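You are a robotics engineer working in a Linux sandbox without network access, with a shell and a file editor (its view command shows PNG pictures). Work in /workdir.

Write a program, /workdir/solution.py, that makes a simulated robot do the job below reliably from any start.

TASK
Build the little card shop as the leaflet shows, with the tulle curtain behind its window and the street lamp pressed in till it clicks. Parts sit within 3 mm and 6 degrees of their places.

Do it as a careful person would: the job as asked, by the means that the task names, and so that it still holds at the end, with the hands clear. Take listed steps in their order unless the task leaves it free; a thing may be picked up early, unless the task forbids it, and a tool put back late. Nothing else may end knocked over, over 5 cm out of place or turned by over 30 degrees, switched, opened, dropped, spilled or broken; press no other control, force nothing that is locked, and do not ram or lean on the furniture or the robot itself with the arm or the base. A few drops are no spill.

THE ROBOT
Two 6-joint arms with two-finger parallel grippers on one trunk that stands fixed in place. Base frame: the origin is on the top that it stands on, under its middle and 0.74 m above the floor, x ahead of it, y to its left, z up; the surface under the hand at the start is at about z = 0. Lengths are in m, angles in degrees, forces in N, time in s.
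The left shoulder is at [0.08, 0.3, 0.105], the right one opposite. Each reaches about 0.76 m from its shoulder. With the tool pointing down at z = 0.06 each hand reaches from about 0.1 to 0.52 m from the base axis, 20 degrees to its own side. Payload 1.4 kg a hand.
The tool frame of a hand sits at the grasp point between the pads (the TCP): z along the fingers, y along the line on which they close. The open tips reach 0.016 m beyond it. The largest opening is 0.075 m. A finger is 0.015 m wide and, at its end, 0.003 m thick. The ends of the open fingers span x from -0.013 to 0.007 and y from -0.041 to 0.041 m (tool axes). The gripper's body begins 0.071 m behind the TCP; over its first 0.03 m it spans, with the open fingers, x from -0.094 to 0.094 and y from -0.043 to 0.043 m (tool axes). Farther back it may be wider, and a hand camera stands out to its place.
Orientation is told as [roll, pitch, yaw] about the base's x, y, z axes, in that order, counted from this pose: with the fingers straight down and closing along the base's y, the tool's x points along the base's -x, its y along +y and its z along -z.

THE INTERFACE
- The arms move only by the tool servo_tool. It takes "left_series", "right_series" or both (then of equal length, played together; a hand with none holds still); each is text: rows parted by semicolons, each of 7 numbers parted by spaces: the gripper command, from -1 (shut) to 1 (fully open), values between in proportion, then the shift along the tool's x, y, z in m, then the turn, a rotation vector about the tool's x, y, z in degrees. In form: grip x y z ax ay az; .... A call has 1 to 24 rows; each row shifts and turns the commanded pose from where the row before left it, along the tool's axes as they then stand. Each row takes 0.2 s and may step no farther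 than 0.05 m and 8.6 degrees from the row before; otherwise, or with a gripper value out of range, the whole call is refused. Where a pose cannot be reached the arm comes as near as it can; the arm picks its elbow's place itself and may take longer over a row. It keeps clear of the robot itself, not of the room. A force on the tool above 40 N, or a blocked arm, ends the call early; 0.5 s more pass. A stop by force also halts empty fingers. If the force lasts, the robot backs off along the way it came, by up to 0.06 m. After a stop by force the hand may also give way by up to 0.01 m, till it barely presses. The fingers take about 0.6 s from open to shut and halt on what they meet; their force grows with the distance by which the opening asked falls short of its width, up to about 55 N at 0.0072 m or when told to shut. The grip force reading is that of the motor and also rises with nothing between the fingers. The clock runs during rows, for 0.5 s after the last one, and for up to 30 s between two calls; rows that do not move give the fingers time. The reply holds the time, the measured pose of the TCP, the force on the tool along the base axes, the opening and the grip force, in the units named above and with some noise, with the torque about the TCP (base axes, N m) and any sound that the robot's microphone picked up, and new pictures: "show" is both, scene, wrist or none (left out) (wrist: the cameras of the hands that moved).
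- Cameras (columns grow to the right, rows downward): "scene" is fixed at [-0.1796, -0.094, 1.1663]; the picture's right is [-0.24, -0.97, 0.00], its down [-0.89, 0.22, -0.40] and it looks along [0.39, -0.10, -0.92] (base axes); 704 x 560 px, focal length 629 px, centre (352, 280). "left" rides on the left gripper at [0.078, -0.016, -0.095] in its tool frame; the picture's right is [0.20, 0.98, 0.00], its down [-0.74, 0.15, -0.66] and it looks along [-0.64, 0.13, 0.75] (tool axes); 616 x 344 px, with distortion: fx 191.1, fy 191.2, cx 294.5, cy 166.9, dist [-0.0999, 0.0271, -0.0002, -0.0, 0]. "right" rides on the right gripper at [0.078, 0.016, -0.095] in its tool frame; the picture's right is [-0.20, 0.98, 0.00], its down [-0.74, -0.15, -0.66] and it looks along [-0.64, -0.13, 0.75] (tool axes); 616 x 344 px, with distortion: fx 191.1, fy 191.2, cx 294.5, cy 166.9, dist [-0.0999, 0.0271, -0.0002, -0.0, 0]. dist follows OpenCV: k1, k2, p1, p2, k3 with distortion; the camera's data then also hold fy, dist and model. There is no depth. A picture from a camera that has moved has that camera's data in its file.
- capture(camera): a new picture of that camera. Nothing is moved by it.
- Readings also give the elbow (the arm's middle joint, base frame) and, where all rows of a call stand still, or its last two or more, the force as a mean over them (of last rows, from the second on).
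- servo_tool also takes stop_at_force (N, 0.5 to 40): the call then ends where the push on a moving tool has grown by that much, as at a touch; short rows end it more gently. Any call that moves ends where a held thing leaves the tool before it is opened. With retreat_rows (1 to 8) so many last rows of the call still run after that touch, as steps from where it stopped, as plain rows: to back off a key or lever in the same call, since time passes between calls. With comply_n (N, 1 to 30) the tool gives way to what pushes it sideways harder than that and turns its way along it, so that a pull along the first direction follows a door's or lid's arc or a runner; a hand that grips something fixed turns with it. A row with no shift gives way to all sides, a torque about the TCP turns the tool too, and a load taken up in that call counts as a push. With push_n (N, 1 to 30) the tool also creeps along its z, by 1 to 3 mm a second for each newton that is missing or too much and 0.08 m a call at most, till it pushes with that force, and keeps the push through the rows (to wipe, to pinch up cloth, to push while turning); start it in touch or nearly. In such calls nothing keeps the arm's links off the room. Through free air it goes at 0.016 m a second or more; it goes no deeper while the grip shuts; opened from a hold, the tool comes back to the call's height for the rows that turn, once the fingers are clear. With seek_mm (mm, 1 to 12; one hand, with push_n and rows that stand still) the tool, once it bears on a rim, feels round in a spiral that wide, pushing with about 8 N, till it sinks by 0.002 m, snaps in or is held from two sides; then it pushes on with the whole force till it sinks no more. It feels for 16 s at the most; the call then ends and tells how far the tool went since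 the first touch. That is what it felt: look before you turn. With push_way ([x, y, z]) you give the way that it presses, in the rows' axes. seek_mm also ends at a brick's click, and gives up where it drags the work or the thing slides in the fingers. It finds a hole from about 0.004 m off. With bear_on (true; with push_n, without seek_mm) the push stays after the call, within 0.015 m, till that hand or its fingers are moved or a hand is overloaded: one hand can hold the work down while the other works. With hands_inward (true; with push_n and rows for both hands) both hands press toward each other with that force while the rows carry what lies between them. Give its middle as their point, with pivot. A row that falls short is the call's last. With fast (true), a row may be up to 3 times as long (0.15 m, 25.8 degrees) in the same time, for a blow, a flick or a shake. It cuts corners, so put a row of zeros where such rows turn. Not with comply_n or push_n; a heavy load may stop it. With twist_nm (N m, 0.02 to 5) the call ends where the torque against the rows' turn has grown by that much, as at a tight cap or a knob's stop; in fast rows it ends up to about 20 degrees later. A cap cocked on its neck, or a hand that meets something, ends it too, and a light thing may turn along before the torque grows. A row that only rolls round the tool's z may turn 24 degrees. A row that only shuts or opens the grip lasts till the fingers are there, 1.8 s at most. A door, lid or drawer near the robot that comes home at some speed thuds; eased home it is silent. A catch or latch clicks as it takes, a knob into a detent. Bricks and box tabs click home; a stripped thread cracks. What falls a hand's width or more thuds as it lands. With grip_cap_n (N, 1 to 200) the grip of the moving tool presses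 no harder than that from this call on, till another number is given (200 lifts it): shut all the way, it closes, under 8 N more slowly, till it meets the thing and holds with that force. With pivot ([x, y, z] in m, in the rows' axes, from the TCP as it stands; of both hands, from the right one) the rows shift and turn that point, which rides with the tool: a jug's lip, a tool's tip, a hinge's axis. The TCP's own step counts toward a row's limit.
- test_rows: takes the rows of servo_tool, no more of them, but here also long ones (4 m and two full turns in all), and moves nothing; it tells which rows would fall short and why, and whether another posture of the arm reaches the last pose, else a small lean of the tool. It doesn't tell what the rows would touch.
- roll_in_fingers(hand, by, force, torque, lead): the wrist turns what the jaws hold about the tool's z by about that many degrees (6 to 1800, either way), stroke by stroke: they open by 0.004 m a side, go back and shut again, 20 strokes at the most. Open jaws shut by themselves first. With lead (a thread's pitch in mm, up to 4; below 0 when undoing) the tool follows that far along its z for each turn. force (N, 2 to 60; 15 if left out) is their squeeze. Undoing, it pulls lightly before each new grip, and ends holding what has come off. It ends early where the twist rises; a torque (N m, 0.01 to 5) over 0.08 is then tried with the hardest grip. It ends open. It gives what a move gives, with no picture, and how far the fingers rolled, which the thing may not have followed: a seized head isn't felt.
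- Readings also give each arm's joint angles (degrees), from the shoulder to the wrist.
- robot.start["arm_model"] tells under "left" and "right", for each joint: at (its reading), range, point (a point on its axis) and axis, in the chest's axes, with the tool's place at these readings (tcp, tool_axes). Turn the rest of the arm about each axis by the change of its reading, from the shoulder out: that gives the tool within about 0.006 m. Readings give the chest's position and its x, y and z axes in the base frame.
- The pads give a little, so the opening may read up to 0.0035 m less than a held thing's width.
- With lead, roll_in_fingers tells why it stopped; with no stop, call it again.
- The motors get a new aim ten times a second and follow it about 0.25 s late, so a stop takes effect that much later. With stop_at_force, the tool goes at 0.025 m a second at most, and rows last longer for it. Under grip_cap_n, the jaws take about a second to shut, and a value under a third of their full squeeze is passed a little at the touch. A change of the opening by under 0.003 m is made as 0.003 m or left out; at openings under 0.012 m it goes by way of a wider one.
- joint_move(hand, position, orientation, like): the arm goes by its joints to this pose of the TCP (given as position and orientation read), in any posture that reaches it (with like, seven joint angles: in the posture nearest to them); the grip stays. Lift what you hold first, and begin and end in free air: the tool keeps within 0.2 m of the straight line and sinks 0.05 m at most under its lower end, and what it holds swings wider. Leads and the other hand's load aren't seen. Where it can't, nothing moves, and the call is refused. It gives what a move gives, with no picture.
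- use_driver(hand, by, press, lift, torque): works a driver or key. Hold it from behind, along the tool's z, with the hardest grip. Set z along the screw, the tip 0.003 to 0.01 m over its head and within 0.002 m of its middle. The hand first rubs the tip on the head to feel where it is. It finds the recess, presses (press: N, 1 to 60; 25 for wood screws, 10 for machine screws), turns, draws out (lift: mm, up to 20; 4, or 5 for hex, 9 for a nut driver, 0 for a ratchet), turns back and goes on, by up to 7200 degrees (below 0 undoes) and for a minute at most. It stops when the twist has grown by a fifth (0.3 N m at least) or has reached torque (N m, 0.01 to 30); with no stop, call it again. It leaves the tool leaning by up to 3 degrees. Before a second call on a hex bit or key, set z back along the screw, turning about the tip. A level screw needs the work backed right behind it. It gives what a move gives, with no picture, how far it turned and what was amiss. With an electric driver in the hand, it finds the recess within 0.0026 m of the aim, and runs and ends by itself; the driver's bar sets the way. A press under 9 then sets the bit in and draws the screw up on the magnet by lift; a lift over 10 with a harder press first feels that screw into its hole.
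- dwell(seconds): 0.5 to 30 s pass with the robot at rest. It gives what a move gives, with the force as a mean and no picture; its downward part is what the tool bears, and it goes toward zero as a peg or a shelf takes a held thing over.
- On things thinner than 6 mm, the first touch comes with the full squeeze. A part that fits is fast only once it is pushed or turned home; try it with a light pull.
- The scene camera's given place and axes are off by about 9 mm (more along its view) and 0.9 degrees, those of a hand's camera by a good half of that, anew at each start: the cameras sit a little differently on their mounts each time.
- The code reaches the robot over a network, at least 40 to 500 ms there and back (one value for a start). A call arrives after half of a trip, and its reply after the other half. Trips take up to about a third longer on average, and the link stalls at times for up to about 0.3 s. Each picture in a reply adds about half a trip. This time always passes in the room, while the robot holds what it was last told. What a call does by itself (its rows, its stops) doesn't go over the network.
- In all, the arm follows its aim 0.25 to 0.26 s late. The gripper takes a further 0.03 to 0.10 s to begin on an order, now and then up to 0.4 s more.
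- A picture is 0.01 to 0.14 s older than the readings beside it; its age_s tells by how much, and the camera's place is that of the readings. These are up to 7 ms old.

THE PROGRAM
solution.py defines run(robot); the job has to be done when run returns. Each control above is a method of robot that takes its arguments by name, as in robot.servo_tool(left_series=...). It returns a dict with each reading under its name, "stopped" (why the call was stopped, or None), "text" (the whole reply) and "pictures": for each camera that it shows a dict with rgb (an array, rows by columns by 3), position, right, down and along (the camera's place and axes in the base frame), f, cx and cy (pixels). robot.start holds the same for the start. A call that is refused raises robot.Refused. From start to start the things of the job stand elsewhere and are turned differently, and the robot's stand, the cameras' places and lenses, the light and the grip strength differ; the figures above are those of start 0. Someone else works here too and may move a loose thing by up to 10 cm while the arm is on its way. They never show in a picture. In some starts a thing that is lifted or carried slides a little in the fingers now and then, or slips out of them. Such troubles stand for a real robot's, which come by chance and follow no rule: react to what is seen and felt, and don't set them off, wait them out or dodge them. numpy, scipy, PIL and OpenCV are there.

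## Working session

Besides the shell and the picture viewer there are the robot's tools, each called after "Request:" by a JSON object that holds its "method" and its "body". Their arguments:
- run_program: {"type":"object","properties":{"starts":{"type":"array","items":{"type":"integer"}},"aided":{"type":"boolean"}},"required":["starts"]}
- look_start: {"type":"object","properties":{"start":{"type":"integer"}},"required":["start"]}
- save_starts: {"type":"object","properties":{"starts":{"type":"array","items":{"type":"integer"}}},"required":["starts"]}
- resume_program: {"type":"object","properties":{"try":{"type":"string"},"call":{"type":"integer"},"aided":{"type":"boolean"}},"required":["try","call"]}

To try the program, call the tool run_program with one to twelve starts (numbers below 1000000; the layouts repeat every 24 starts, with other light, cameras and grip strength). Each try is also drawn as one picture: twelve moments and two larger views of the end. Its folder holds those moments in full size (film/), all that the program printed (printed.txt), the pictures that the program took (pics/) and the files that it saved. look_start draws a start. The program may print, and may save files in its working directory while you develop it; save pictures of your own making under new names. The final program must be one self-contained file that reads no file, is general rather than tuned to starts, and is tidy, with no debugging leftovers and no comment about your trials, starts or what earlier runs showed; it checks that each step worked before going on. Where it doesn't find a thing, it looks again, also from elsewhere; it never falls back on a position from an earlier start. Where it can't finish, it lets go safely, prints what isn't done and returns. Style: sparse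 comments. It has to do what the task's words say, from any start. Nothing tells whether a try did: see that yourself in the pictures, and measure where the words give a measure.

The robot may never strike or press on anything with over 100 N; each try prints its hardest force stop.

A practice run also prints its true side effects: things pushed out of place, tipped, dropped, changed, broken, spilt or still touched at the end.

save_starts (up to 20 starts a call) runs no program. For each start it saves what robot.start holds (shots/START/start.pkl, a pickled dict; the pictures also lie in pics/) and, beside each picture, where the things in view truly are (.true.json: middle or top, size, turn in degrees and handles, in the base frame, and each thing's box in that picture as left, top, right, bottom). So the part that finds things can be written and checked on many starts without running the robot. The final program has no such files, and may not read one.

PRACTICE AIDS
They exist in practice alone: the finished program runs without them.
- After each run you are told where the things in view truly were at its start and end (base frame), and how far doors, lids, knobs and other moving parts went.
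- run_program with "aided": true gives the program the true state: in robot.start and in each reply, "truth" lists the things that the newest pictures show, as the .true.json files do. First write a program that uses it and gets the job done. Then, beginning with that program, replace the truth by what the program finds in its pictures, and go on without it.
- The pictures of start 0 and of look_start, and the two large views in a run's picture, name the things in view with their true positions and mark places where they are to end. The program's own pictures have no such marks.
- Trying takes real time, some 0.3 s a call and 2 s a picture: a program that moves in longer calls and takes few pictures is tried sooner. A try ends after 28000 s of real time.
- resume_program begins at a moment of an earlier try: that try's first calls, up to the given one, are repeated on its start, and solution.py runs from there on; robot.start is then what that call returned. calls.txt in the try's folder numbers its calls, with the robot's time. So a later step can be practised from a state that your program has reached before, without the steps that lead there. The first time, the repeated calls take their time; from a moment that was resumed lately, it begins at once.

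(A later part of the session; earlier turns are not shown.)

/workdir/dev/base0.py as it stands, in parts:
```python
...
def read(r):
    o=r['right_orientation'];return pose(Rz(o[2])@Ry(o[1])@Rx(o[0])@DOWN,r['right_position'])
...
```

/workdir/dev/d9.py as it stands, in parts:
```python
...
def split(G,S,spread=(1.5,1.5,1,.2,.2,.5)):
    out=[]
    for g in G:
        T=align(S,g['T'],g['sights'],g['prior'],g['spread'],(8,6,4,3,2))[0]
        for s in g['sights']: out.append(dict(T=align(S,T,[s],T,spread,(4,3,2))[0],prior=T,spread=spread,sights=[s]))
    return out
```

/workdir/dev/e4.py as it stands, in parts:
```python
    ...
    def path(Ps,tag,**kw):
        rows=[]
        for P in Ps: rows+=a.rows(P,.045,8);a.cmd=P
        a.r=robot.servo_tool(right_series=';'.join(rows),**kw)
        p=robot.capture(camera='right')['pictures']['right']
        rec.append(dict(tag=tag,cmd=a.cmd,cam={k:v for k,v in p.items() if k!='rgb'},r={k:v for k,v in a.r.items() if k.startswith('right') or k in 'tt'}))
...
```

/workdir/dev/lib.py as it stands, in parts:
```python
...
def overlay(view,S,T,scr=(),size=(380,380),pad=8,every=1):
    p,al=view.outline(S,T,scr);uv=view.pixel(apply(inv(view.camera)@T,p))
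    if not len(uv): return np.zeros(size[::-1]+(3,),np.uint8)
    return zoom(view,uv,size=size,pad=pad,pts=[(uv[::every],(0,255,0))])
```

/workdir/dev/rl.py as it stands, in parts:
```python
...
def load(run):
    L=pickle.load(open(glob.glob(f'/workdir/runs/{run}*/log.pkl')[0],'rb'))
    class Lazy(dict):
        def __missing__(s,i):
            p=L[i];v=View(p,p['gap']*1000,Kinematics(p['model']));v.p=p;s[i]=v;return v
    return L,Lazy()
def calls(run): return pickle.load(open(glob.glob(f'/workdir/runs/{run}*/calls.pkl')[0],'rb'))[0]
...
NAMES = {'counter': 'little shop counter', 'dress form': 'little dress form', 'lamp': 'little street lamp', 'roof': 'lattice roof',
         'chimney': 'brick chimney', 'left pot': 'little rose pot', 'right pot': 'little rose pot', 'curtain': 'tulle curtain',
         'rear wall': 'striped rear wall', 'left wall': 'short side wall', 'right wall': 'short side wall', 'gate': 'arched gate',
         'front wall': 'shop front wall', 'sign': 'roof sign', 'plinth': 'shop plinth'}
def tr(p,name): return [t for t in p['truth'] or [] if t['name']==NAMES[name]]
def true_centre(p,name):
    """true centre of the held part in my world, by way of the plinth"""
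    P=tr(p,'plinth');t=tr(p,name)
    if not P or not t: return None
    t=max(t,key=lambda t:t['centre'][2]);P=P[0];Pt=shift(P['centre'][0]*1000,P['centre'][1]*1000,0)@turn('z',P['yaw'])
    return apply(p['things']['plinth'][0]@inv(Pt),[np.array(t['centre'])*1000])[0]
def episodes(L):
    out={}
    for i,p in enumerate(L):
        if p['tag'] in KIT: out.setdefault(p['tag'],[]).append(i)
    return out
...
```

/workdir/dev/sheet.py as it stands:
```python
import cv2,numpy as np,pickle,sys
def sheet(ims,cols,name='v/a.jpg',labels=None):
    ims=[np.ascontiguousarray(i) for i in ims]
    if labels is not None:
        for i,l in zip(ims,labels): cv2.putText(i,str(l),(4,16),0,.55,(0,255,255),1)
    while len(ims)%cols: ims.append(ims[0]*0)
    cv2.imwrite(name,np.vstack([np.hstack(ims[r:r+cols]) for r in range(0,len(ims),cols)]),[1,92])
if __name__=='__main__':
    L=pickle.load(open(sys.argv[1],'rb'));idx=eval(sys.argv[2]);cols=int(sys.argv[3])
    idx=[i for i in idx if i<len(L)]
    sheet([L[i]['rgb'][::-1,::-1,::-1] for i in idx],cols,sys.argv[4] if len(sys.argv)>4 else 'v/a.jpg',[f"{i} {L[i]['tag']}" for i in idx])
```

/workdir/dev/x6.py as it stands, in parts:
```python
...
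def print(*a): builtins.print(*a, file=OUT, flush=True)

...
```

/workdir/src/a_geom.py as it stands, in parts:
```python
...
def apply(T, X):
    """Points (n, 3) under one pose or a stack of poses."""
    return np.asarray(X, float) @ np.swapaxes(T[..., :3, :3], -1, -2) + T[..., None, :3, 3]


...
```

```bash
cd /workdir && (dmesg 2>/dev/null | grep -i -E "oom|killed" | tail -3); free -m; for s in 3 5 10 8; do echo "=== start $s"; awk '/^== lamp/{f=1} /^== roof/{f=0} f' runs/022_start$s/dev.txt | grep -v "plinth \[" | cut -c1-130 | sed 's/   */ /g' | head -42; done
```

```text
               total        used        free      shared  buff/cache   available
Mem:            3984         272        3800          13          72        3712
Swap:              0           0           0
=== start 3
== lamp cost 0.5 tilt 10 [ 0. 0. 63.] pic 127 call 448
 locate lamp 127 0.73 [ 291.07 -726.91 0.84 0. ]
 locate lamp 128 0.75 [ 291.07 -727.01 0.75 0. ]
 take [-1.56 -0.05 -1.21 -0.12 -0.07 -0. ] [-1.56 -0.05 -1.21 -0.12 -0.07 -0. ]
 load 130 0.35 0.38 [-1.5 2.25 0. ]
 gap 15.0 force 56 call 461
 load 131 0.10 0.11 [0. 1.5 3. ]
 load 132 0.08 0.18 [0. 1.5 2. ]
 load 133 0.20 0.22 [0. 0. 1.]
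 lower -2 [ 0.8 -0.2 7.44 0.24 -0.75 0.14] F [1.2, 1.6, 9.2]
 lower 12 [ 1.15 -1.55 11.05 -0.15 -0.22 0.26] F [0.3, 0.9, -1.2]
 lower -2 [ 0.68 0.45 7.22 0.24 -0.43 0.43] F [1.2, 1.4, 10.2]
 lower 12 [ 1.05 -0.22 12.34 -0.05 -0.12 0.18] F [-0.6, 0.3, -1.3]
 lower -2 [-0.23 0.39 7.44 0.34 -0.45 0.14] F [2.5, 1.0, 10.5]
 lower 12 [-0.4 -0.26 12.38 -0.15 -0.13 0.16] F [-0.5, 0.0, -1.4]
 load 134 0.18 0.19 [0. 0.75 1. ]
 lower -2 [ 2.89 0.35 7.83 0.45 -0.23 0.18] F [3.0, 1.0, 9.9]
 lower 12 [ 3.87 -0.84 13.15 0.06 -0.21 0.12] F [-0.4, 0.4, -1.0]
 lower -2 [ 1.73 -1.2 7.39 0.15 -0.44 0.14] F [2.4, 1.8, 10.4]
 lower 12 [ 2.09 -2.98 11.43 -0.34 -0.32 0.16] F [-0.1, 0.4, -2.3]
 lower -2 [ 2.03 0.86 7.33 0.55 -0.33 0.4 ] F [1.7, 0.9, 9.1]
 lower 12 [ 3.37 -1.31 12.1 -0.24 -0.11 -0.13] F [-1.8, 1.0, -0.9]
 load 135 0.17 0.23 [ 0.75 -0.75 2. ]
 lower -2 [-0.45 0.38 7.5 0.45 -0.87 0.02] F [1.2, 0.9, 8.8]
 lower 12 [-0.03 -0.3 12.42 -0.03 -0.34 -0.07] F [0.1, 2.1, -1.2]
 lower -2 [ 6. 0.48 6.88 0.35 -0.81 0.31] F [0.5, 0.7, 8.1]
 lower 12 [ 7.05 0.25 12.3 -0.13 -0.28 0.12] F [0.1, -0.3, -0.9]
 lower -2 [ 1.15 -1.3 7.17 0.36 -0.45 -0.1 ] F [0.9, 0.8, 7.3]
 lower 12 [ 1.73 -2.02 12.2 -0.13 -0.13 -0.19] F [0.0, 0.6, -2.0]
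 load 136 0.19 0.19 [0. 0. 0.]
 lower -2 [ 6.26 0.65 5.7 0.03 -0.92 -0.25] F [1.2, 0.8, 7.0]
 lower 12 [ 7.65 -0.74 10.77 -0.25 -0.28 -0.01] F [-0.3, 0.6, -0.3]
 lower -2 [ 6.69 -2.23 5.16 0.33 -1.33 0.11] F [1.2, -0.2, 6.5]
 lower 12 [ 8.25 -3.06 11.25 -0.15 -0.49 0.01] F [0.9, 0.1, -2.3]
 lower -2 [ 3.8 0.66 3.51 0.33 -0.94 -0.11] F [-1.4, 0.8, 4.9]
 press 8 [ 3.6 -0.27 2.14 0.03 -0.94 -0.05] F [0.6, -1.4, 7.0]
 press 14 [ 9.93 -3.33 -1.22 -0.78 -1.71 -0.66] F [-0.8, -3.8, 10.6]
 press 20 [ 22.23 -14.36 -9.89 -3.39 -3.51 -1.69] F [-4.1, -6.3, 10.8]
 press 26 [ -6.95 -40.65 -38.42 -9.66 3.87 -2.12] F [-0.2, 0.8, 8.6]
 press 32 [ -6.95 -42.1 -41.36 -10.16 4.07 -1.97] F [1.9, -0.9, 24.0]
 true (array([-65.83, -90.81, -4. , 155. ]), 75) want [-80. -60. 8. 60.] curtain 11 gate 11
roof: the plinth is not where it was
=== start 5
== lamp cost 0.1 tilt -0 [ 0. 0. 63.] pic 127 call 457
 locate lamp 127 0.81 [ 261.61 -552.23 0.23 0. ]
 locate lamp 128 0.81 [ 261.53 -552.34 0.19 0. ]
 take [ 0.81 -0.14 -1.06 -0.67 -0.04 -0. ] [ 0.81 -0.14 -1.06 -0.67 -0.04 -0. ]
 load 130 0.55 0.55 [0. 0. 0.]
 gap 14.2 force 51 call 468
 load 131 0.28 0.30 [-3. 3.75 1. ]
 load 132 0.27 0.28 [-2.25 2.25 0. ]
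 load 133 0.25 0.29 [-2.25 2.25 0. ]
 lower -2 [ 1.17 2.74 6.47 0.83 -0.14 -0.45] F [-0.4, 0.9, 10.2]
 lower 12 [ 2.87 1.88 10.31 -0.15 -0.33 -0.13] F [-0.7, -0.4, -1.7]
 lower -2 [ 3.15 1.17 6.02 0.52 -0.42 -0.34] F [-1.5, -0.4, 10.1]
 lower 12 [ 3.6 0.16 11.29 -0.13 -0.19 0.17] F [0.4, 0.1, -1.0]
 lower -2 [ 1.4 0.04 5.94 0.3 -0.59 -0.13] F [-1.1, 0.5, 9.2]
 lower 12 [ 2.46 0.2 11.81 -0.23 -0.39 0.27] F [0.0, 0.3, -0.6]
 load 134 0.07 0.11 [-0.75 -0.75 -3. ]
 lower -2 [ 5.13 1.99 6.04 0.75 -0.91 0.29] F [-0.5, -1.0, 8.8]
 lower 12 [ 6.28 0.16 10.68 -0.68 -0.42 0.6 ] F [-0.1, -0.4, -1.9]
 lower -2 [ 6.1 0.72 5.08 0.87 -1.09 -0.01] F [-0.5, -1.5, 6.1]
 lower 12 [ 8.23 -0.38 11.41 -0.33 -0.56 -0.01] F [-1.5, 1.0, -1.0]
 lower -2 [ 3.95 1.79 3.52 0.71 -0.83 0.18] F [-0.6, -1.7, 5.6]
 press 8 [ 6.54 2.18 2.62 0.52 -1.29 -0.1 ] F [0.3, -1.1, 8.3]
 press 14 [ 8.48 1.71 0.43 0.02 -1.82 -0.28] F [2.0, -1.7, 13.1]
 press 20 [12.76 2.39 -1.65 -0.23 -2.76 -0.56] F [2.9, -3.2, 18.1]
 press 26 [18.16 2.16 -5.49 -0.53 -3.84 -0.85] F [2.7, -4.4, 21.6]
 press 32 [21.18 3.8 -8.01 -0.44 -4.59 -0.95] F [1.4, -4.4, 27.1]
 true (array([-70.72, -51.03, 14. , 136. ]), 78) want [-80. -60. 8. 15.] curtain 11 gate 13
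=== start 10
== lamp cost 0.1 tilt 5 [ 0. 0. 63.] pic 128 call 547
 locate lamp 128 0.78 [ 265.34 -627.22 -0.02 0. ]
 locate lamp 129 0.63 [ 266.47 -626.8 -0.08 0. ]
 take [ 0.71 0.22 1.62 0.09 -0.11 -0. ] [ 0.71 0.22 1.62 0.09 -0.11 -0. ]
 load 131 0.49 0.49 [0. 0. 0.]
 gap 15.0 force 61 call 558
 load 132 0.40 0.41 [ 0.75 -0.75 0. ]
 load 133 0.36 0.38 [0. 0. 1.]
 load 134 0.33 0.36 [0. 0. 1.]
 lower -2 [ 5.54 2.56 8. 0.61 -1.39 0.19] F [-1.7, -0.2, 9.9]
 lower 12 [ 8.08 1.2 11.24 -0.52 -0.7 0.52] F [-0.4, -0.9, -2.1]
 lower -2 [ 8.65 4.66 5.98 1.07 -2.3 0.18] F [-0.8, 0.2, 7.6]
 lower 12 [10.09 5.23 11.94 0.02 -0.28 0.29] F [-0.6, 1.3, -1.4]
 lower -2 [ 5.13 3.69 5.6 0.66 -1.71 0.11] F [-0.7, -1.3, 6.2]
 lower 12 [ 6.55 3.66 11.55 -0.02 -0.79 0.3 ] F [0.2, 0.4, -1.2]
 load 135 0.08 0.08 [0. 0.75 2. ]
 lower -2 [ 8.05 3.61 3.86 0.5 -1.56 0.03] F [0.7, 0.6, 6.2]
 lower 12 [10.6 3.6 12.15 0.06 -0.76 0.15] F [0.4, -0.1, -2.3]
 lower -2 [ 0.52 -5.08 -2.44 -0.47 -0.11 -0.02] F [1.3, 0.1, 1.3]
 press 8 [ -8.11 -16.06 -14.7 -3.54 2.19 -0.09] F [-0.4, 0.4, 2.3]
 press 14 [ -5.37 -15.2 -18.97 -4.11 1.72 -0.15] F [2.7, -2.8, 11.0]
 press 20 [ 3.65 -13.19 -26.3 -4.51 0.08 -0.33] F [4.2, -4.5, 11.5]
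 press 26 [ -6.39 -24.87 -41.54 -7.1 2.83 -0.31] F [0.2, -0.9, 15.9]
 press 32 [ -7.8 -27.77 -45.74 -7.99 3.4 -0.36] F [-1.3, -0.4, 25.8]
 true (array([-84.76, -91.35, -4. , 130. ]), 75) want [-80. -60. 8. 30.] curtain 11 gate 11
=== start 8
== lamp cost 0.0 tilt -0 [ 0. 0. 63.] pic 127 call 482
 locate lamp 127 0.72 [ 155.51 -687.65 0.43 -0. ]
 locate lamp 128 0.59 [ 156.6 -688.12 0.38 -0. ]
 take [ 0.74 -0.18 -0.44 0.2 -0.29 -0. ] [ 0.74 -0.18 -0.44 0.2 -0.29 -0. ]
 load 130 0.37 0.41 [-1.5 2.25 0. ]
 gap 14.8 force 56 call 494
 load 131 0.12 0.14 [0. 0.75 2. ]
 load 132 0.13 0.17 [0. 0.75 1. ]
 load 133 0.17 0.20 [0. 0.75 1. ]
 lower -2 [-0.36 1.34 8.43 0.8 0.13 0.23] F [0.0, -1.7, 10.7]
 lower 12 [-0.87 0.26 13.35 0.21 0.15 0.03] F [-2.1, 1.6, -0.5]
 lower -2 [ 0.22 1.58 8.81 0.46 -0.06 0.53] F [0.1, -2.1, 10.3]
 lower 12 [ 0.24 -0.72 13.12 -0.13 -0.04 0.12] F [-0.4, 1.4, -1.8]
 lower -2 [0.58 1.52 8.81 0.54 0.21 0.33] F [0.6, -1.3, 10.6]
 lower 12 [-0.17 0.34 13.44 0.22 0.15 0.13] F [0.4, -0.7, -0.5]
 load 134 0.15 0.23 [-0.75 2.25 1. ]
 lower -2 [-0.8 0.12 6.51 0.52 0.42 0.12] F [-2.8, -0.2, 9.3]
 lower 12 [-1.58 0.13 12.33 0.3 0.18 0.11] F [-0.7, 0.2, -1.8]
 lower -2 [ 0.17 1.93 6.97 0.28 -0.18 0.41] F [-0.4, -1.2, 9.2]
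 lower 12 [-0.02 2.13 11.08 0. -0.1 0.1 ] F [0.7, -0.1, -1.2]
 lower -2 [ 1.89 -0.88 6.45 0.33 -0.03 0.21] F [-0.4, -1.5, 9.1]
 lower 12 [ 1.63 0. 13.76 0.19 0.01 0.11] F [0.5, 0.9, -0.6]
 load 135 0.19 0.19 [0. 0. 0.]
 lower -2 [1.59 0.74 6.47 0.23 0.38 0.27] F [0.4, -1.8, 9.6]
 lower 12 [ 0.27 0.6 13.21 0.05 0.27 0.27] F [-0.8, 0.5, -1.7]
 lower -2 [-2.55 -1.56 6.66 0.28 -0.18 0.26] F [-0.3, -2.1, 9.7]
 lower 12 [-3.23 -1.39 13.59 0.19 -0.23 0.16] F [-0.4, -0.6, -0.5]
 lower -2 [ 0.45 2.63 6.79 0.22 0.15 -0.13] F [0.0, -0.5, 9.2]
 lower 12 [ 0.86 3.07 12.99 0.23 -0.08 -0.14] F [-1.4, 1.1, -0.9]
 load 136 0.22 0.22 [0. 0. 0.]
 lower -2 [-1.54 -3.58 5.54 0.42 0.15 -0.07] F [-0.6, -1.6, 7.8]
 lower 12 [-2.02 -5.91 11.86 -0.15 -0.06 -0.08] F [-1.5, 0.5, -1.8]
 lower -2 [-1.66 0.63 6.43 0.43 -0.08 0.13] F [-0.7, -1.7, 8.0]
 lower 12 [-2.12 1.52 13.65 0.42 0.14 0.03] F [-0.1, -0.1, -1.5]
 lower -2 [ 0.65 -1.91 6.09 0.15 0.46 0.04] F [-0.3, 0.5, 7.0]
 lower 12 [-0.3 -1.82 13.02 0.03 0.27 0.13] F [0.5, -0.5, -1.7]
 load 137 0.15 0.18 [-0.75 0. -2. ]
 lower -2 [ 2.91 1.3 6.59 0.27 0.06 -0.01] F [0.4, -2.3, 7.9]
 lower 12 [ 2.12 1.76 13.82 -0.01 0.14 -0.22] F [-0.3, 1.3, -0.4]
 lower -2 [-4.71 -2.94 6.06 -0.06 0.2 0.18] F [0.2, -1.1, 8.6]
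 lower 12 [-4.99 -3.49 11.37 -0.34 0.05 -0.22] F [0.4, 0.1, -0.5]
lamp: it would not go in
```

```bash
cd /workdir && cat dev/rl.py dev/lib.py; cat /tmp/c3.py; ls v | head -50; ls shots/0 shots/0/pics
```

```text
from lib import *
def load(run):
    L=pickle.load(open(glob.glob(f'/workdir/runs/{run}*/log.pkl')[0],'rb'))
    class Lazy(dict):
        def __missing__(s,i):
            p=L[i];v=View(p,p['gap']*1000,Kinematics(p['model']));v.p=p;s[i]=v;return v
    return L,Lazy()
def calls(run): return pickle.load(open(glob.glob(f'/workdir/runs/{run}*/calls.pkl')[0],'rb'))[0]
_pl=Thing('plinth',PLINTH);KIT={p.name:p for p in kit(_pl,Thing('rack',RACK))};SH={n:p.shape for n,p in KIT.items()};SH.update(plinth=PLINTH,rack=RACK)
def scr(v,*but): return [v.fingers]+[(SH[n],T) for n,(T,_) in v.p['things'].items() if n not in but]
def whole(v,names,S=2.9):
    pts=[]
    for n,col in zip(names,[(0,255,0),(255,0,255),(0,255,255),(255,255,0)]*4):
        T=v.p['things'][n][0];p,_=v.outline(SH[n],T,scr(v,n));pts.append((v.pixel(apply(inv(v.camera)@T,p)),col))
    return zoom(v,np.array([[0,0],[615,343]]),S=S,pad=0,pts=pts)
NAMES = {'counter': 'little shop counter', 'dress form': 'little dress form', 'lamp': 'little street lamp', 'roof': 'lattice roof',
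         'chimney': 'brick chimney', 'left pot': 'little rose pot', 'right pot': 'little rose pot', 'curtain': 'tulle curtain',
         'rear wall': 'striped rear wall', 'left wall': 'short side wall', 'right wall': 'short side wall', 'gate': 'arched gate',
         'front wall': 'shop front wall', 'sign': 'roof sign', 'plinth': 'shop plinth'}
def tr(p,name): return [t for t in p['truth'] or [] if t['name']==NAMES[name]]
def true_centre(p,name):
    """true centre of the held part in my world, by way of the plinth"""
    P=tr(p,'plinth');t=tr(p,name)
    if not P or not t: return None
    t=max(t,key=lambda t:t['centre'][2]);P=P[0];Pt=shift(P['centre'][0]*1000,P['centre'][1]*1000,0)@turn('z',P['yaw'])
    return apply(p['things']['plinth'][0]@inv(Pt),[np.array(t['centre'])*1000])[0]
def episodes(L):
    out={}
    for i,p in enumerate(L):
        if p['tag'] in KIT: out.setdefault(p['tag'],[]).append(i)
    return out
def true_local(L,V,name,idx):
    """true centre in the hand frame"""
    c=[apply(inv(V[i].hand),[true_centre(L[i],name)])[0] for i in idx if L[i]['things'][name][1] is not None and i>=idx[0]+5 and true_centre(L[i],name) is not None]
    return np.mean(c,0) if c else None
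SURVEYS=['020_start%d/'%s for s in (1,2,3,4,9,11,14,16,18,21,22,23)]
def survey(run):
    """views re-placed with the calibrated model, and true poses in my world"""
    L=pickle.load(open(glob.glob(f'/workdir/runs/{run}log.pkl')[0],'rb'));m=Kinematics(L[19]['model'])
    V=[View(p,p['gap']*1000,m) for p in L[:19]];T={}
    for p in L[:20]:
        for t in p['truth'] or []:
            U=shift(t['centre'][0]*1000,t['centre'][1]*1000,t['foot_top_z'][0]*1000)@turn('z',t['yaw'])
            l=T.setdefault(t['name'],[]);k=[i for i,W in enumerate(l) if np.linalg.norm(W-U)<3]
            if not k: l.append(U)
    P=L[19]['things']['plinth'][0];Q=T['shop plinth'][-1]
    a=np.angle(complex(*(P[:2,3]-BASE[:2]))/complex(*(Q[:2,3]-BASE[:2])),deg=True);A=shift(*BASE)@turn('z',a)@shift(*-BASE);A=P@inv(Q)
    out={n:[A@U for U in T.get(NAMES[n],[])] for n in NAMES}
    out['rack']=[A@level(T['shop front wall'][0],0)@shift(0,-56)];out['plinth']=[P]
    return V,out,m
import sys,pickle,glob,time
sys.path.insert(0,'/workdir/dev')
for _f in sorted(glob.glob('/workdir/src/[a-y]_*.py')): exec(compile(open(_f).read(),_f,'exec'))
np.set_printoptions(precision=2,suppress=True,linewidth=190)
from sheet import sheet
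def zoom(v,uv,S=5,pad=15,size=None,pts=(),gam=.75,flip=True):
    lo=np.floor(uv.min(0)-pad).astype(int);hi=np.ceil(uv.max(0)+pad).astype(int)
    if size: c=(lo+hi)/2;S=min(size[0]/(hi[0]-lo[0]),size[1]/(hi[1]-lo[1]));lo=c-np.array(size)/S/2;wh=size
    else: wh=tuple(((hi-lo)*S).astype(int))
    A=np.array([[S,0,-lo[0]*S],[0,S,-lo[1]*S]],float)
    if flip: A=-A;A[:,2]+=np.array(wh)-1
    im=cv2.warpAffine((255*(v.rgb[...,::-1]/255)**gam).astype(np.uint8),A,tuple(int(x) for x in wh),flags=cv2.INTER_CUBIC)
    for P,col in pts:
        for p in P@A[:,:2].T+A[:,2]: cv2.circle(im,tuple((p*16).astype(int).tolist()),12,col,-1,cv2.LINE_AA,4)
    return im
def param_fit(build,x,sig,groups,reaches=(4,2.5,2,1.5,1.5),h=.05):
    """build(x)->Shape ; groups: list of dict(T,prior,spread,sights). joint fit of shape params and poses"""
    x=np.array(x,float)+np.random.default_rng(0).uniform(.002,.01,len(x));x0=x.copy();n=len(x);N=n+6*len(groups);sig=np.array(sig,float)
    for reach in reaches:
        S=build(x);JJ=[];OO=[]
        dP=[]
        for i in range(n):
            # same sampling for the nudged shape
            S2=build(x+1e-5*np.eye(n)[i]);dP.append((S2.points-S.points)/1e-5 if S2.points.shape==S.points.shape else (S.points-build(x-1e-5*np.eye(n)[i]).points)/1e-5)
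        dP=np.array(dP);tree=cKDTree(S.points)
        for g,G in enumerate(groups):
            for view,car,scr in G['sights']:
                T=car@G['T'];p,al=view.outline(S,T,scr)
                if not len(p): continue
                uv,nr,ln=view.project_edges(T,p,al);off,c=view.find_edges(uv,nr,reach);k=tree.query(p)[1];A=inv(view.camera)@T
                J=np.zeros((len(p),N));J[:,:n]=((view.pixel(apply(A,p+h*dP[:,k]))-uv)*nr).sum(-1).T/h
                J[:,n+6*g:n+6*g+6]=((view.pixel(apply(A@frame(h*np.eye(6)),p))-uv)*nr).sum(-1).T/h
                JJ.append(J);OO.append(np.c_[off,c*ln,ln])
        J=np.vstack(JJ);off,w0,ln=np.vstack(OO).T
        s=np.concatenate([sig]+[G['spread'] for G in groups]);d=np.concatenate([x-x0]+[vector(inv(G['prior'])@G['T']) for G in groups]);st=np.zeros(N)
        for sc in np.array([1,.6,.4,.3,.3])*reach:
            w=w0/(1+((off-J@st)/sc)**2)**2;H=J.T*w@J+np.diag(1/s**2);st=np.linalg.solve(H,J.T*w@off-d/s**2)
        x=x+st[:n]
        for g,G in enumerate(groups): G['T']=G['T']@frame(st[n+6*g:n+6*g+6])
    print('support %.2f'%((w0*(np.abs(off-J@st)<.7)).sum()/ln.sum()),'x',x,'\n   sd',np.sqrt(np.diag(np.linalg.inv(H)))[:n])
    return x
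def overlay(view,S,T,scr=(),size=(380,380),pad=8,every=1):
    p,al=view.outline(S,T,scr);uv=view.pixel(apply(inv(view.camera)@T,p))
    if not len(uv): return np.zeros(size[::-1]+(3,),np.uint8)
    return zoom(view,uv,size=size,pad=pad,pts=[(uv[::every],(0,255,0))])
import sys; sys.path.insert(0,'/workdir/dev')
from rl import *
L,V=load(sys.argv[1]);name=sys.argv[2];idx=episodes(L)[name];ims=[]
for i in idx:
    p=L[i];T,loc=p['things'][name];c=true_centre(p,name);t=tr(p,name)
    if t: t=min(t,key=lambda t:np.linalg.norm(np.array(t['centre'][:2])*1000-T[:2,3]))
    mine=apply(T,[(0,0,SH[name].high[2]/2)])[0]
    print(i,'held' if loc is not None else '    ','gap %.1f'%(p['gap']*1000),'mine',mine.round(1),'true',t and (t['centre'],t['yaw'],t['tilt']),'err(tool)',None if c is None else (V[i].hand[:3,:3].T@(c-mine)).round(1))
    if loc is not None and len(ims)<10: ims.append(overlay(V[i],SH[name],T,[V[i].fingers],size=(360,360),pad=22))
sheet(ims,5,'v/a.jpg')
006_start19.pkl
006_start2.pkl
006_start7.pkl
CAL.pkl
CAL9.pkl
D.pkl
T6.pkl
T6b.pkl
V.pkl
VV.pkl
VW.pkl
a.jpg
a.png
b.jpg
s0.png
scenes0.jpg
scenes1.jpg
scenes2.jpg
scenes3.jpg
shots/0:
pics
start.pkl

shots/0/pics:
000_left.json
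000_left.png
000_left.true.json
000_right.json
000_right.png
000_right.true.json
000_scene.json
000_scene.png
000_scene.true.json
```

```bash
cd /workdir && python - <<'E'
import sys; sys.path.insert(0,'/workdir/dev')
from rl import *
ims=[]
for run in ['022_start1/','022_start3/','022_start5/','022_start8/','022_start10/']:
    L,V=load(run);idx=episodes(L)['lamp'];n=0
    for i in idx:
        p=L[i];T,loc=p['things']['lamp'];c=true_centre(p,'lamp');t=tr(p,'lamp')
        mine=apply(T,[(0,0,38)])[0]
        if i-idx[0]<8: print(run,i,'held' if loc is not None else '    ','gap %.1f'%(p['gap']*1000),'true',t and (t[0]['yaw'],t[0]['tilt']),'mytilt %.1f'%np.degrees(np.arccos(T[2,2])),'err(tool)',None if c is None else (V[i].hand[:3,:3].T@(c-mine)).round(1))
        if i-idx[0] in (2,3,4,6,7): ims.append(overlay(V[i],SH['lamp'],T,[V[i].fingers],size=(330,330),pad=22,every=2))
    while len(ims)%5: ims.append(ims[-1]*0)
    del L,V
sheet(ims,5,'v/a.jpg')
E
```

```text
Traceback (most recent call last):
  File "<stdin>", line 5, in <module>
  File "/workdir/dev/rl.py", line 3, in load
    L=pickle.load(open(glob.glob(f'/workdir/runs/{run}*/log.pkl')[0],'rb'))
                       ~~~~~~~~~~~~~~~~~~~~~~~~~~~~~~~~~~~~~~~~~~^^^
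IndexError: list index out of range
```

View /workdir/v/a.jpg

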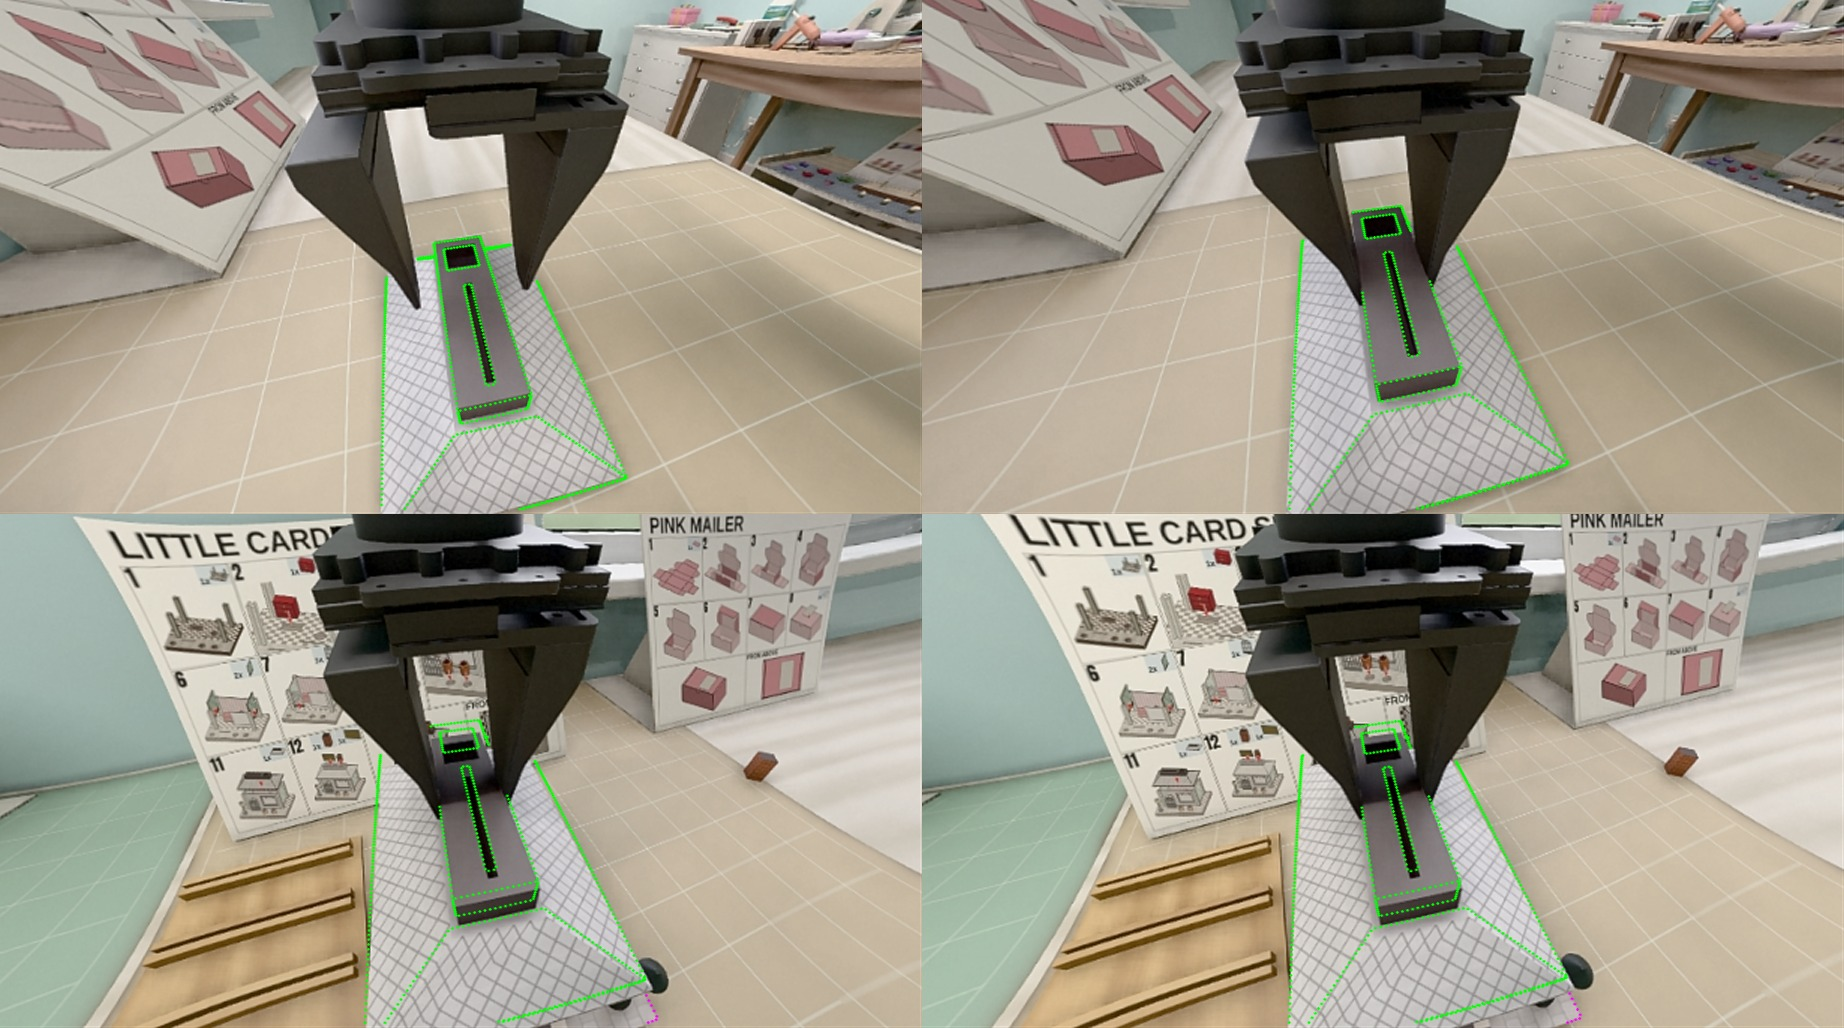

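```bash
cd /workdir && python - <<'E'
import re
s=open('dev/rl.py').read()
s=s.replace("glob.glob(f'/workdir/runs/{run}*/log.pkl')[0]","f'/workdir/runs/{rn(run)}/log.pkl'").replace("glob.glob(f'/workdir/runs/{run}*/calls.pkl')[0]","f'/workdir/runs/{rn(run)}/calls.pkl'")
s=s.replace("def load(run):","def rn(run):\n    a=run.strip('/').split('_');return glob.glob('/workdir/runs/%03d_*%s'%(int(a[0]),'start'+a[1].replace('start','') if len(a)>1 else ''))[0].split('/')[-1]\ndef load(run):")
open('dev/rl.py','w').write(s)
E
cat > /tmp/l1.py <<'E'
import sys; sys.path.insert(0,'/workdir/dev')
from rl import *
ims=[]
for run in sys.argv[1:]:
    L,V=load(run);idx=episodes(L)['lamp'];n=0
    for i in idx:
        p=L[i];T,loc=p['things']['lamp'];c=true_centre(p,'lamp');t=tr(p,'lamp')
        mine=apply(T,[(0,0,38)])[0]
        if i-idx[0]<8: print(run,i,'held' if loc is not None else '    ','gap %.1f'%(p['gap']*1000),'true',t and (t[0]['yaw'],t[0]['tilt']),'mytilt %.1f'%np.degrees(np.arccos(T[2,2])),'err(tool)',None if c is None else (V[i].hand[:3,:3].T@(c-mine)).round(1))
        if i-idx[0] in (2,3,4,6,7): ims.append(overlay(V[i],SH['lamp'],T,[V[i].fingers],size=(330,330),pad=22,every=2))
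    while len(ims)%5: ims.append(ims[-1]*0)
    del L,V
sheet(ims,5,'v/a.jpg')
E
python /tmp/l1.py 22_1 22_3 22_5 22_8 22_10
```

```text
22_1 132      gap 37.5 true (58.0, 0) mytilt 0.0 err(tool) [-1.6 -1.1 -0.1]
22_1 133      gap 37.5 true (58.0, 0) mytilt 0.0 err(tool) [-1.5 -1.7 -0.1]
22_1 134 held gap 14.1 true (58.0, 1) mytilt 0.4 err(tool) [-2.  -1.8 -1.2]
22_1 135 held gap 14.1 true (58.0, 7) mytilt 7.0 err(tool) [-0.2 -1.3 -0.3]
22_1 136 held gap 14.1 true (-113.0, 2) mytilt 2.2 err(tool) [ 1.5  0.7 -0.6]
22_1 137 held gap 14.1 true (-114.0, 1) mytilt 0.6 err(tool) [ 2.6  0.6 -1.3]
22_1 138 held gap 14.1 true (-114.0, 1) mytilt 1.2 err(tool) [ 2.9  0.3 -0.8]
22_3 127      gap 37.7 true (119.0, 0) mytilt 0.0 err(tool) [-1.8  0.7  0.5]
22_3 128      gap 37.7 true (119.0, 0) mytilt 0.0 err(tool) [ 0.8 -0.8  1. ]
22_3 129 held gap 14.8 true (119.0, 0) mytilt 0.0 err(tool) [ 0.8 -0.3  0.9]
22_3 130 held gap 15.0 true (119.0, 8) mytilt 7.1 err(tool) [-1.   1.1  1.2]
22_3 131 held gap 14.6 true (-5.0, 4) mytilt 0.7 err(tool) [0.6 2.5 1.8]
22_3 132 held gap 14.6 true (-5.0, 5) mytilt 0.1 err(tool) [0.5 3.  1.2]
22_3 133 held gap 14.6 true (-5.0, 5) mytilt 1.0 err(tool) [0.2 2.  0.3]
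22_3 134 held gap 14.6 true (-5.0, 6) mytilt 1.0 err(tool) [-0.8  1.9 -0.4]
22_5 127      gap 37.4 true (110.0, 0) mytilt 0.0 err(tool) [-0.5  1.1  0.3]
22_5 128      gap 37.4 true (110.0, 0) mytilt 0.0 err(tool) [1.2 0.4 0.3]
22_5 129 held gap 14.2 true (110.0, 1) mytilt 0.3 err(tool) [ 1.  -0.6  0.2]
22_5 130 held gap 14.2 true (110.0, 1) mytilt 1.0 err(tool) [ 0.7  1.5 -0.1]
22_5 131 held gap 14.2 true (39.0, 9) mytilt 10.8 err(tool) [ 3.   0.  -0.7]
22_5 132 held gap 14.2 true (40.0, 2) mytilt 0.3 err(tool) [ 1.5  1.6 -0. ]
22_5 133 held gap 14.2 true (40.0, 1) mytilt 1.2 err(tool) [ 0.5  0.4 -0.2]
22_5 134 held gap 14.1 true (40.0, 9) mytilt 1.6 err(tool) [-4.1  1.9 -1.6]
22_8 127      gap 37.4 true (80.0, 0) mytilt 0.0 err(tool) [-3.1 -2.4  0.6]
22_8 128      gap 37.4 true (80.0, 0) mytilt 0.0 err(tool) [-1.8 -3.9  0.6]
22_8 129 held gap 14.8 true (80.0, 0) mytilt 0.2 err(tool) [-0.2 -1.7  0.6]
22_8 130 held gap 14.8 true (79.0, 5) mytilt 6.5 err(tool) [ 1.  -3.1  0.8]
22_8 131 held gap 14.4 true (-60.0, 5) mytilt 1.5 err(tool) [-0.9  4.8  0.6]
22_8 132 held gap 14.4 true (-60.0, 5) mytilt 0.1 err(tool) [1.7 1.  0.3]
22_8 133 held gap 14.6 true (-59.0, 6) mytilt 0.8 err(tool) [0.7 3.9 1.6]
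22_8 134 held gap 14.4 true (-59.0, 7) mytilt 0.9 err(tool) [-0.9  3.6  1.7]
22_10 128      gap 37.2 true (67.0, 0) mytilt 0.0 err(tool) [-1.6 -0.4  0. ]
22_10 129      gap 37.2 true (67.0, 0) mytilt 0.0 err(tool) [-2.1  0.1 -0.1]
22_10 130 held gap 15.0 true (67.0, 0) mytilt 0.1 err(tool) [-3.1 -0.  -0.2]
22_10 131 held gap 15.0 true (68.0, 3) mytilt 2.7 err(tool) [-3.  -0.3 -0.2]
22_10 132 held gap 15.0 true (14.0, 3) mytilt 2.0 err(tool) [ 1.1 -0.2  0.7]
22_10 133 held gap 15.0 true (14.0, 1) mytilt 0.3 err(tool) [ 0.9 -1.2  0.5]
22_10 134 held gap 15.0 true (13.0, 2) mytilt 1.2 err(tool) [-0.8 -1.2  0.6]
22_10 135 held gap 14.4 true (16.0, 21) mytilt 1.3 err(tool) [-10.5   1.5  -3. ]
```

View /workdir/v/a.jpg

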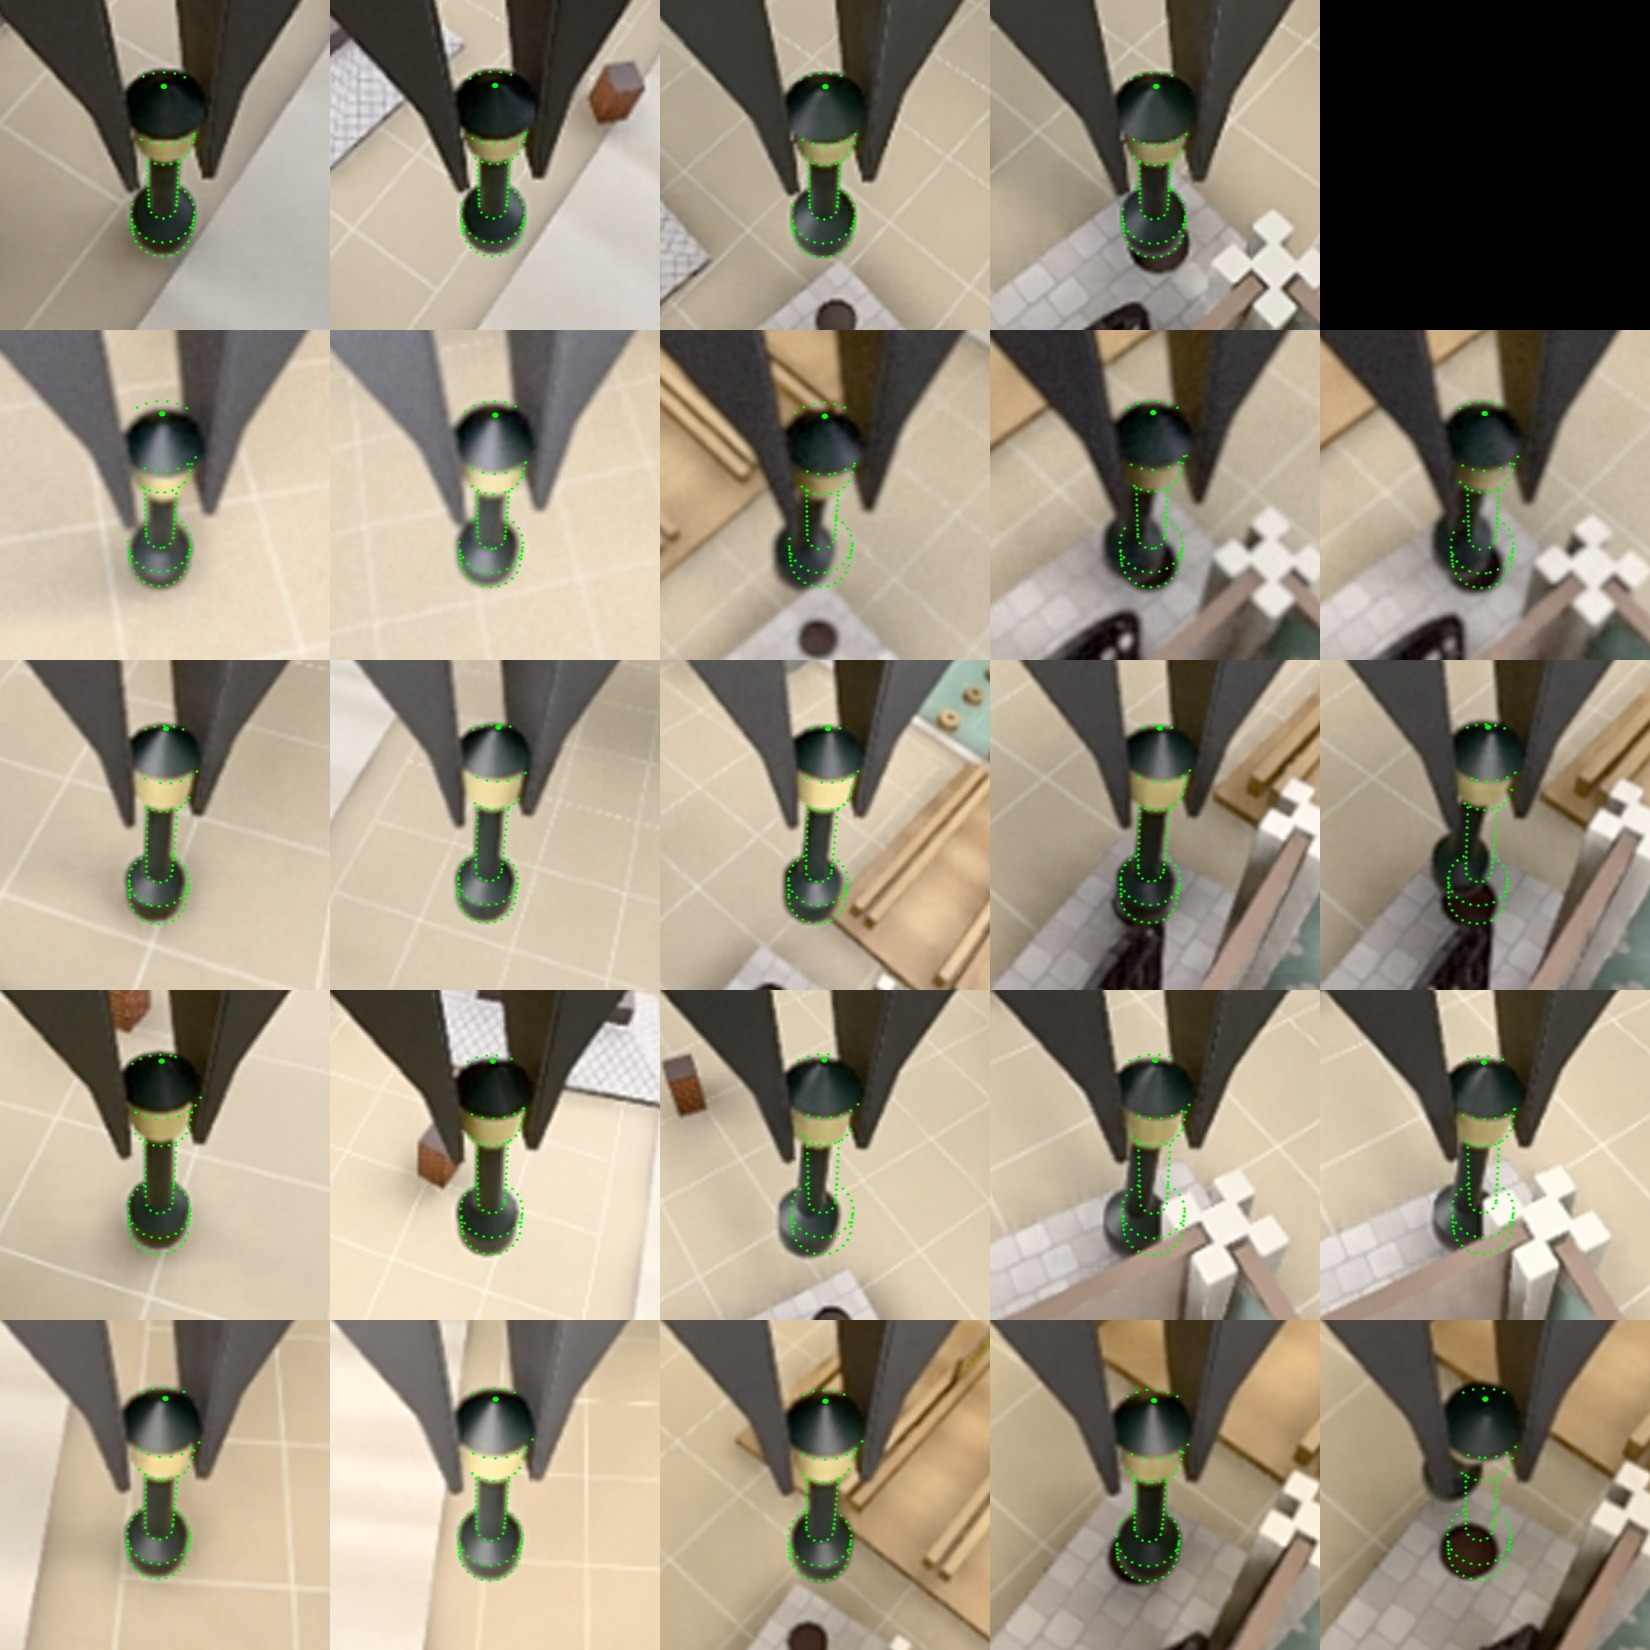

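```bash
cd /workdir && grep -h steady runs/022_start*/dev.txt; python - <<'E'
import sys; sys.path.insert(0,'/workdir/dev')
from rl import *
import json
L,V=load('22_7');print([t for t in L[63]['truth'] if 'curtain' in t['name']][0]);print([t for t in L[63]['truth'] if 'plinth' in t['name']][0])
for s in range(24):
    T=json.load(open(f'shots/{s}/pics/000_scene.true.json'));T=T if isinstance(T,list) else T.get('things',T)
    S=pickle.load(open(f'shots/{s}/start.pkl','rb'));j1=np.array(S['arm_model']['right']['joints'][0]['point'] if 'joints' in S['arm_model']['right'] else 0)
    l=[(round(np.hypot(t['centre'][0]*1000-60,t['centre'][1]*1000+300)),t['name'].split()[-1],round(t['centre'][0]*1000),round(t['centre'][1]*1000)) for t in T if t['name'] in NAMES.values()]
    print(s,[x for x in sorted(l) if x[0]<165],max(l)[:2],S['chest position'])
E
```

```text
   steady [-16.43   6.05  84.7 ] F [0.7, 0.5, -0.5]
   steady [-0.21 -4.42 73.03] F [-0.4, 1.2, -0.4]
   steady [-16.4    5.45  84.27] F [-1.1, 0.1, -1.3]
   steady [-2.68 -4.34 72.6 ] F [1.2, 0.9, 0.3]
   steady [-15.99   5.74  83.15] F [0.4, -0.7, -0.2]
   steady [ 2.05 -6.15 74.35] F [0.3, -0.1, 0.2]
   steady [-14.19   5.48  83.53] F [-0.7, -0.1, -0.9]
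   steady [ 0.49 -4.67 72.33] F [0.2, -0.7, 0.2]
   steady [-18.6    4.92  82.87] F [-1.7, -0.7, -0.2]
   steady [-0.22 -4.69 73.65] F [0.8, -0.3, 1.0]
   steady [-14.25   4.92  85.57] F [-1.7, 0.4, -1.6]
   steady [ 1.27 -5.92 73.23] F [-1.1, 0.2, 0.3]
   steady [-16.71   5.94  83.06] F [1.3, -1.1, -0.8]
   steady [-2.92 -5.02 75.17] F [-0.9, 0.5, 0.0]
{'name': 'tulle curtain', 'centre': [0.27, -0.435, 0.047], 'size': [0.066, 0.003, 0.078], 'yaw': 89.0, 'tilt': 2, 'foot_top_z': [0.008, 0.086]}
{'name': 'shop plinth', 'centre': [0.277, -0.409, 0.051], 'size': [0.2, 0.16, 0.101], 'yaw': -91.0, 'tilt': 0, 'foot_top_z': [0.0, 0.101]}
0 [(160, 'curtain', 207, -238)] (538, 'roof') [-0.0001, -0.0001, 0.1049]
1 [] (555, 'chimney') [-0.0001, -0.0001, 0.105]
2 [] (476, 'roof') [0.0, 0.0001, 0.105]
3 [(152, 'curtain', 211, -315)] (634, 'roof') [0.0, -0.0, 0.1051]
4 [(119, 'form', 95, -414), (160, 'pot', 145, -435)] (411, 'roof') [0.0001, 0.0001, 0.1052]
5 [(111, 'pot', 155, -358)] (441, 'wall') [0.0002, 0.0002, 0.1051]
6 [(98, 'counter', 154, -274)] (494, 'roof') [0.0, 0.0, 0.1053]
7 [] (509, 'roof') [0.0001, -0.0001, 0.1052]
8 [] (496, 'roof') [0.0, -0.0001, 0.105]
9 [(150, 'curtain', 204, -258)] (477, 'roof') [-0.0, -0.0001, 0.105]
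10 [(134, 'form', 134, -412)] (422, 'roof') [-0.0, 0.0001, 0.1051]
11 [(158, 'curtain', 198, -223)] (539, 'roof') [0.0001, 0.0, 0.1049]
12 [(150, 'curtain', 145, -177)] (503, 'roof') [0.0001, -0.0001, 0.1051]
13 [(151, 'curtain', 139, -171)] (442, 'roof') [0.0, 0.0001, 0.1049]
14 [(157, 'counter', 149, -429)] (435, 'roof') [-0.0001, -0.0002, 0.105]
15 [(144, 'curtain', 184, -227)] (528, 'counter') [-0.0, 0.0, 0.105]
16 [(125, 'counter', 161, -373)] (459, 'lamp') [0.0002, 0.0, 0.1051]
17 [(134, 'form', 115, -422), (163, 'curtain', 208, -232)] (501, 'roof') [-0.0001, -0.0001, 0.1051]
18 [(157, 'counter', 134, -439)] (406, 'wall') [0.0, -0.0001, 0.1053]
19 [(147, 'pot', 75, -446)] (517, 'roof') [-0.0001, -0.0001, 0.105]
20 [] (437, 'wall') [0.0001, -0.0001, 0.1051]
21 [(145, 'form', 130, -427)] (437, 'wall') [0.0001, -0.0001, 0.1049]
22 [(158, 'curtain', 218, -307)] (618, 'pot') [-0.0, -0.0, 0.1053]
23 [(107, 'curtain', 166, -317), (124, 'gate', 160, -227), (163, 'wall', 222, -314)] (586, 'lamp') [0.0003, -0.0001, 0.1051]
```

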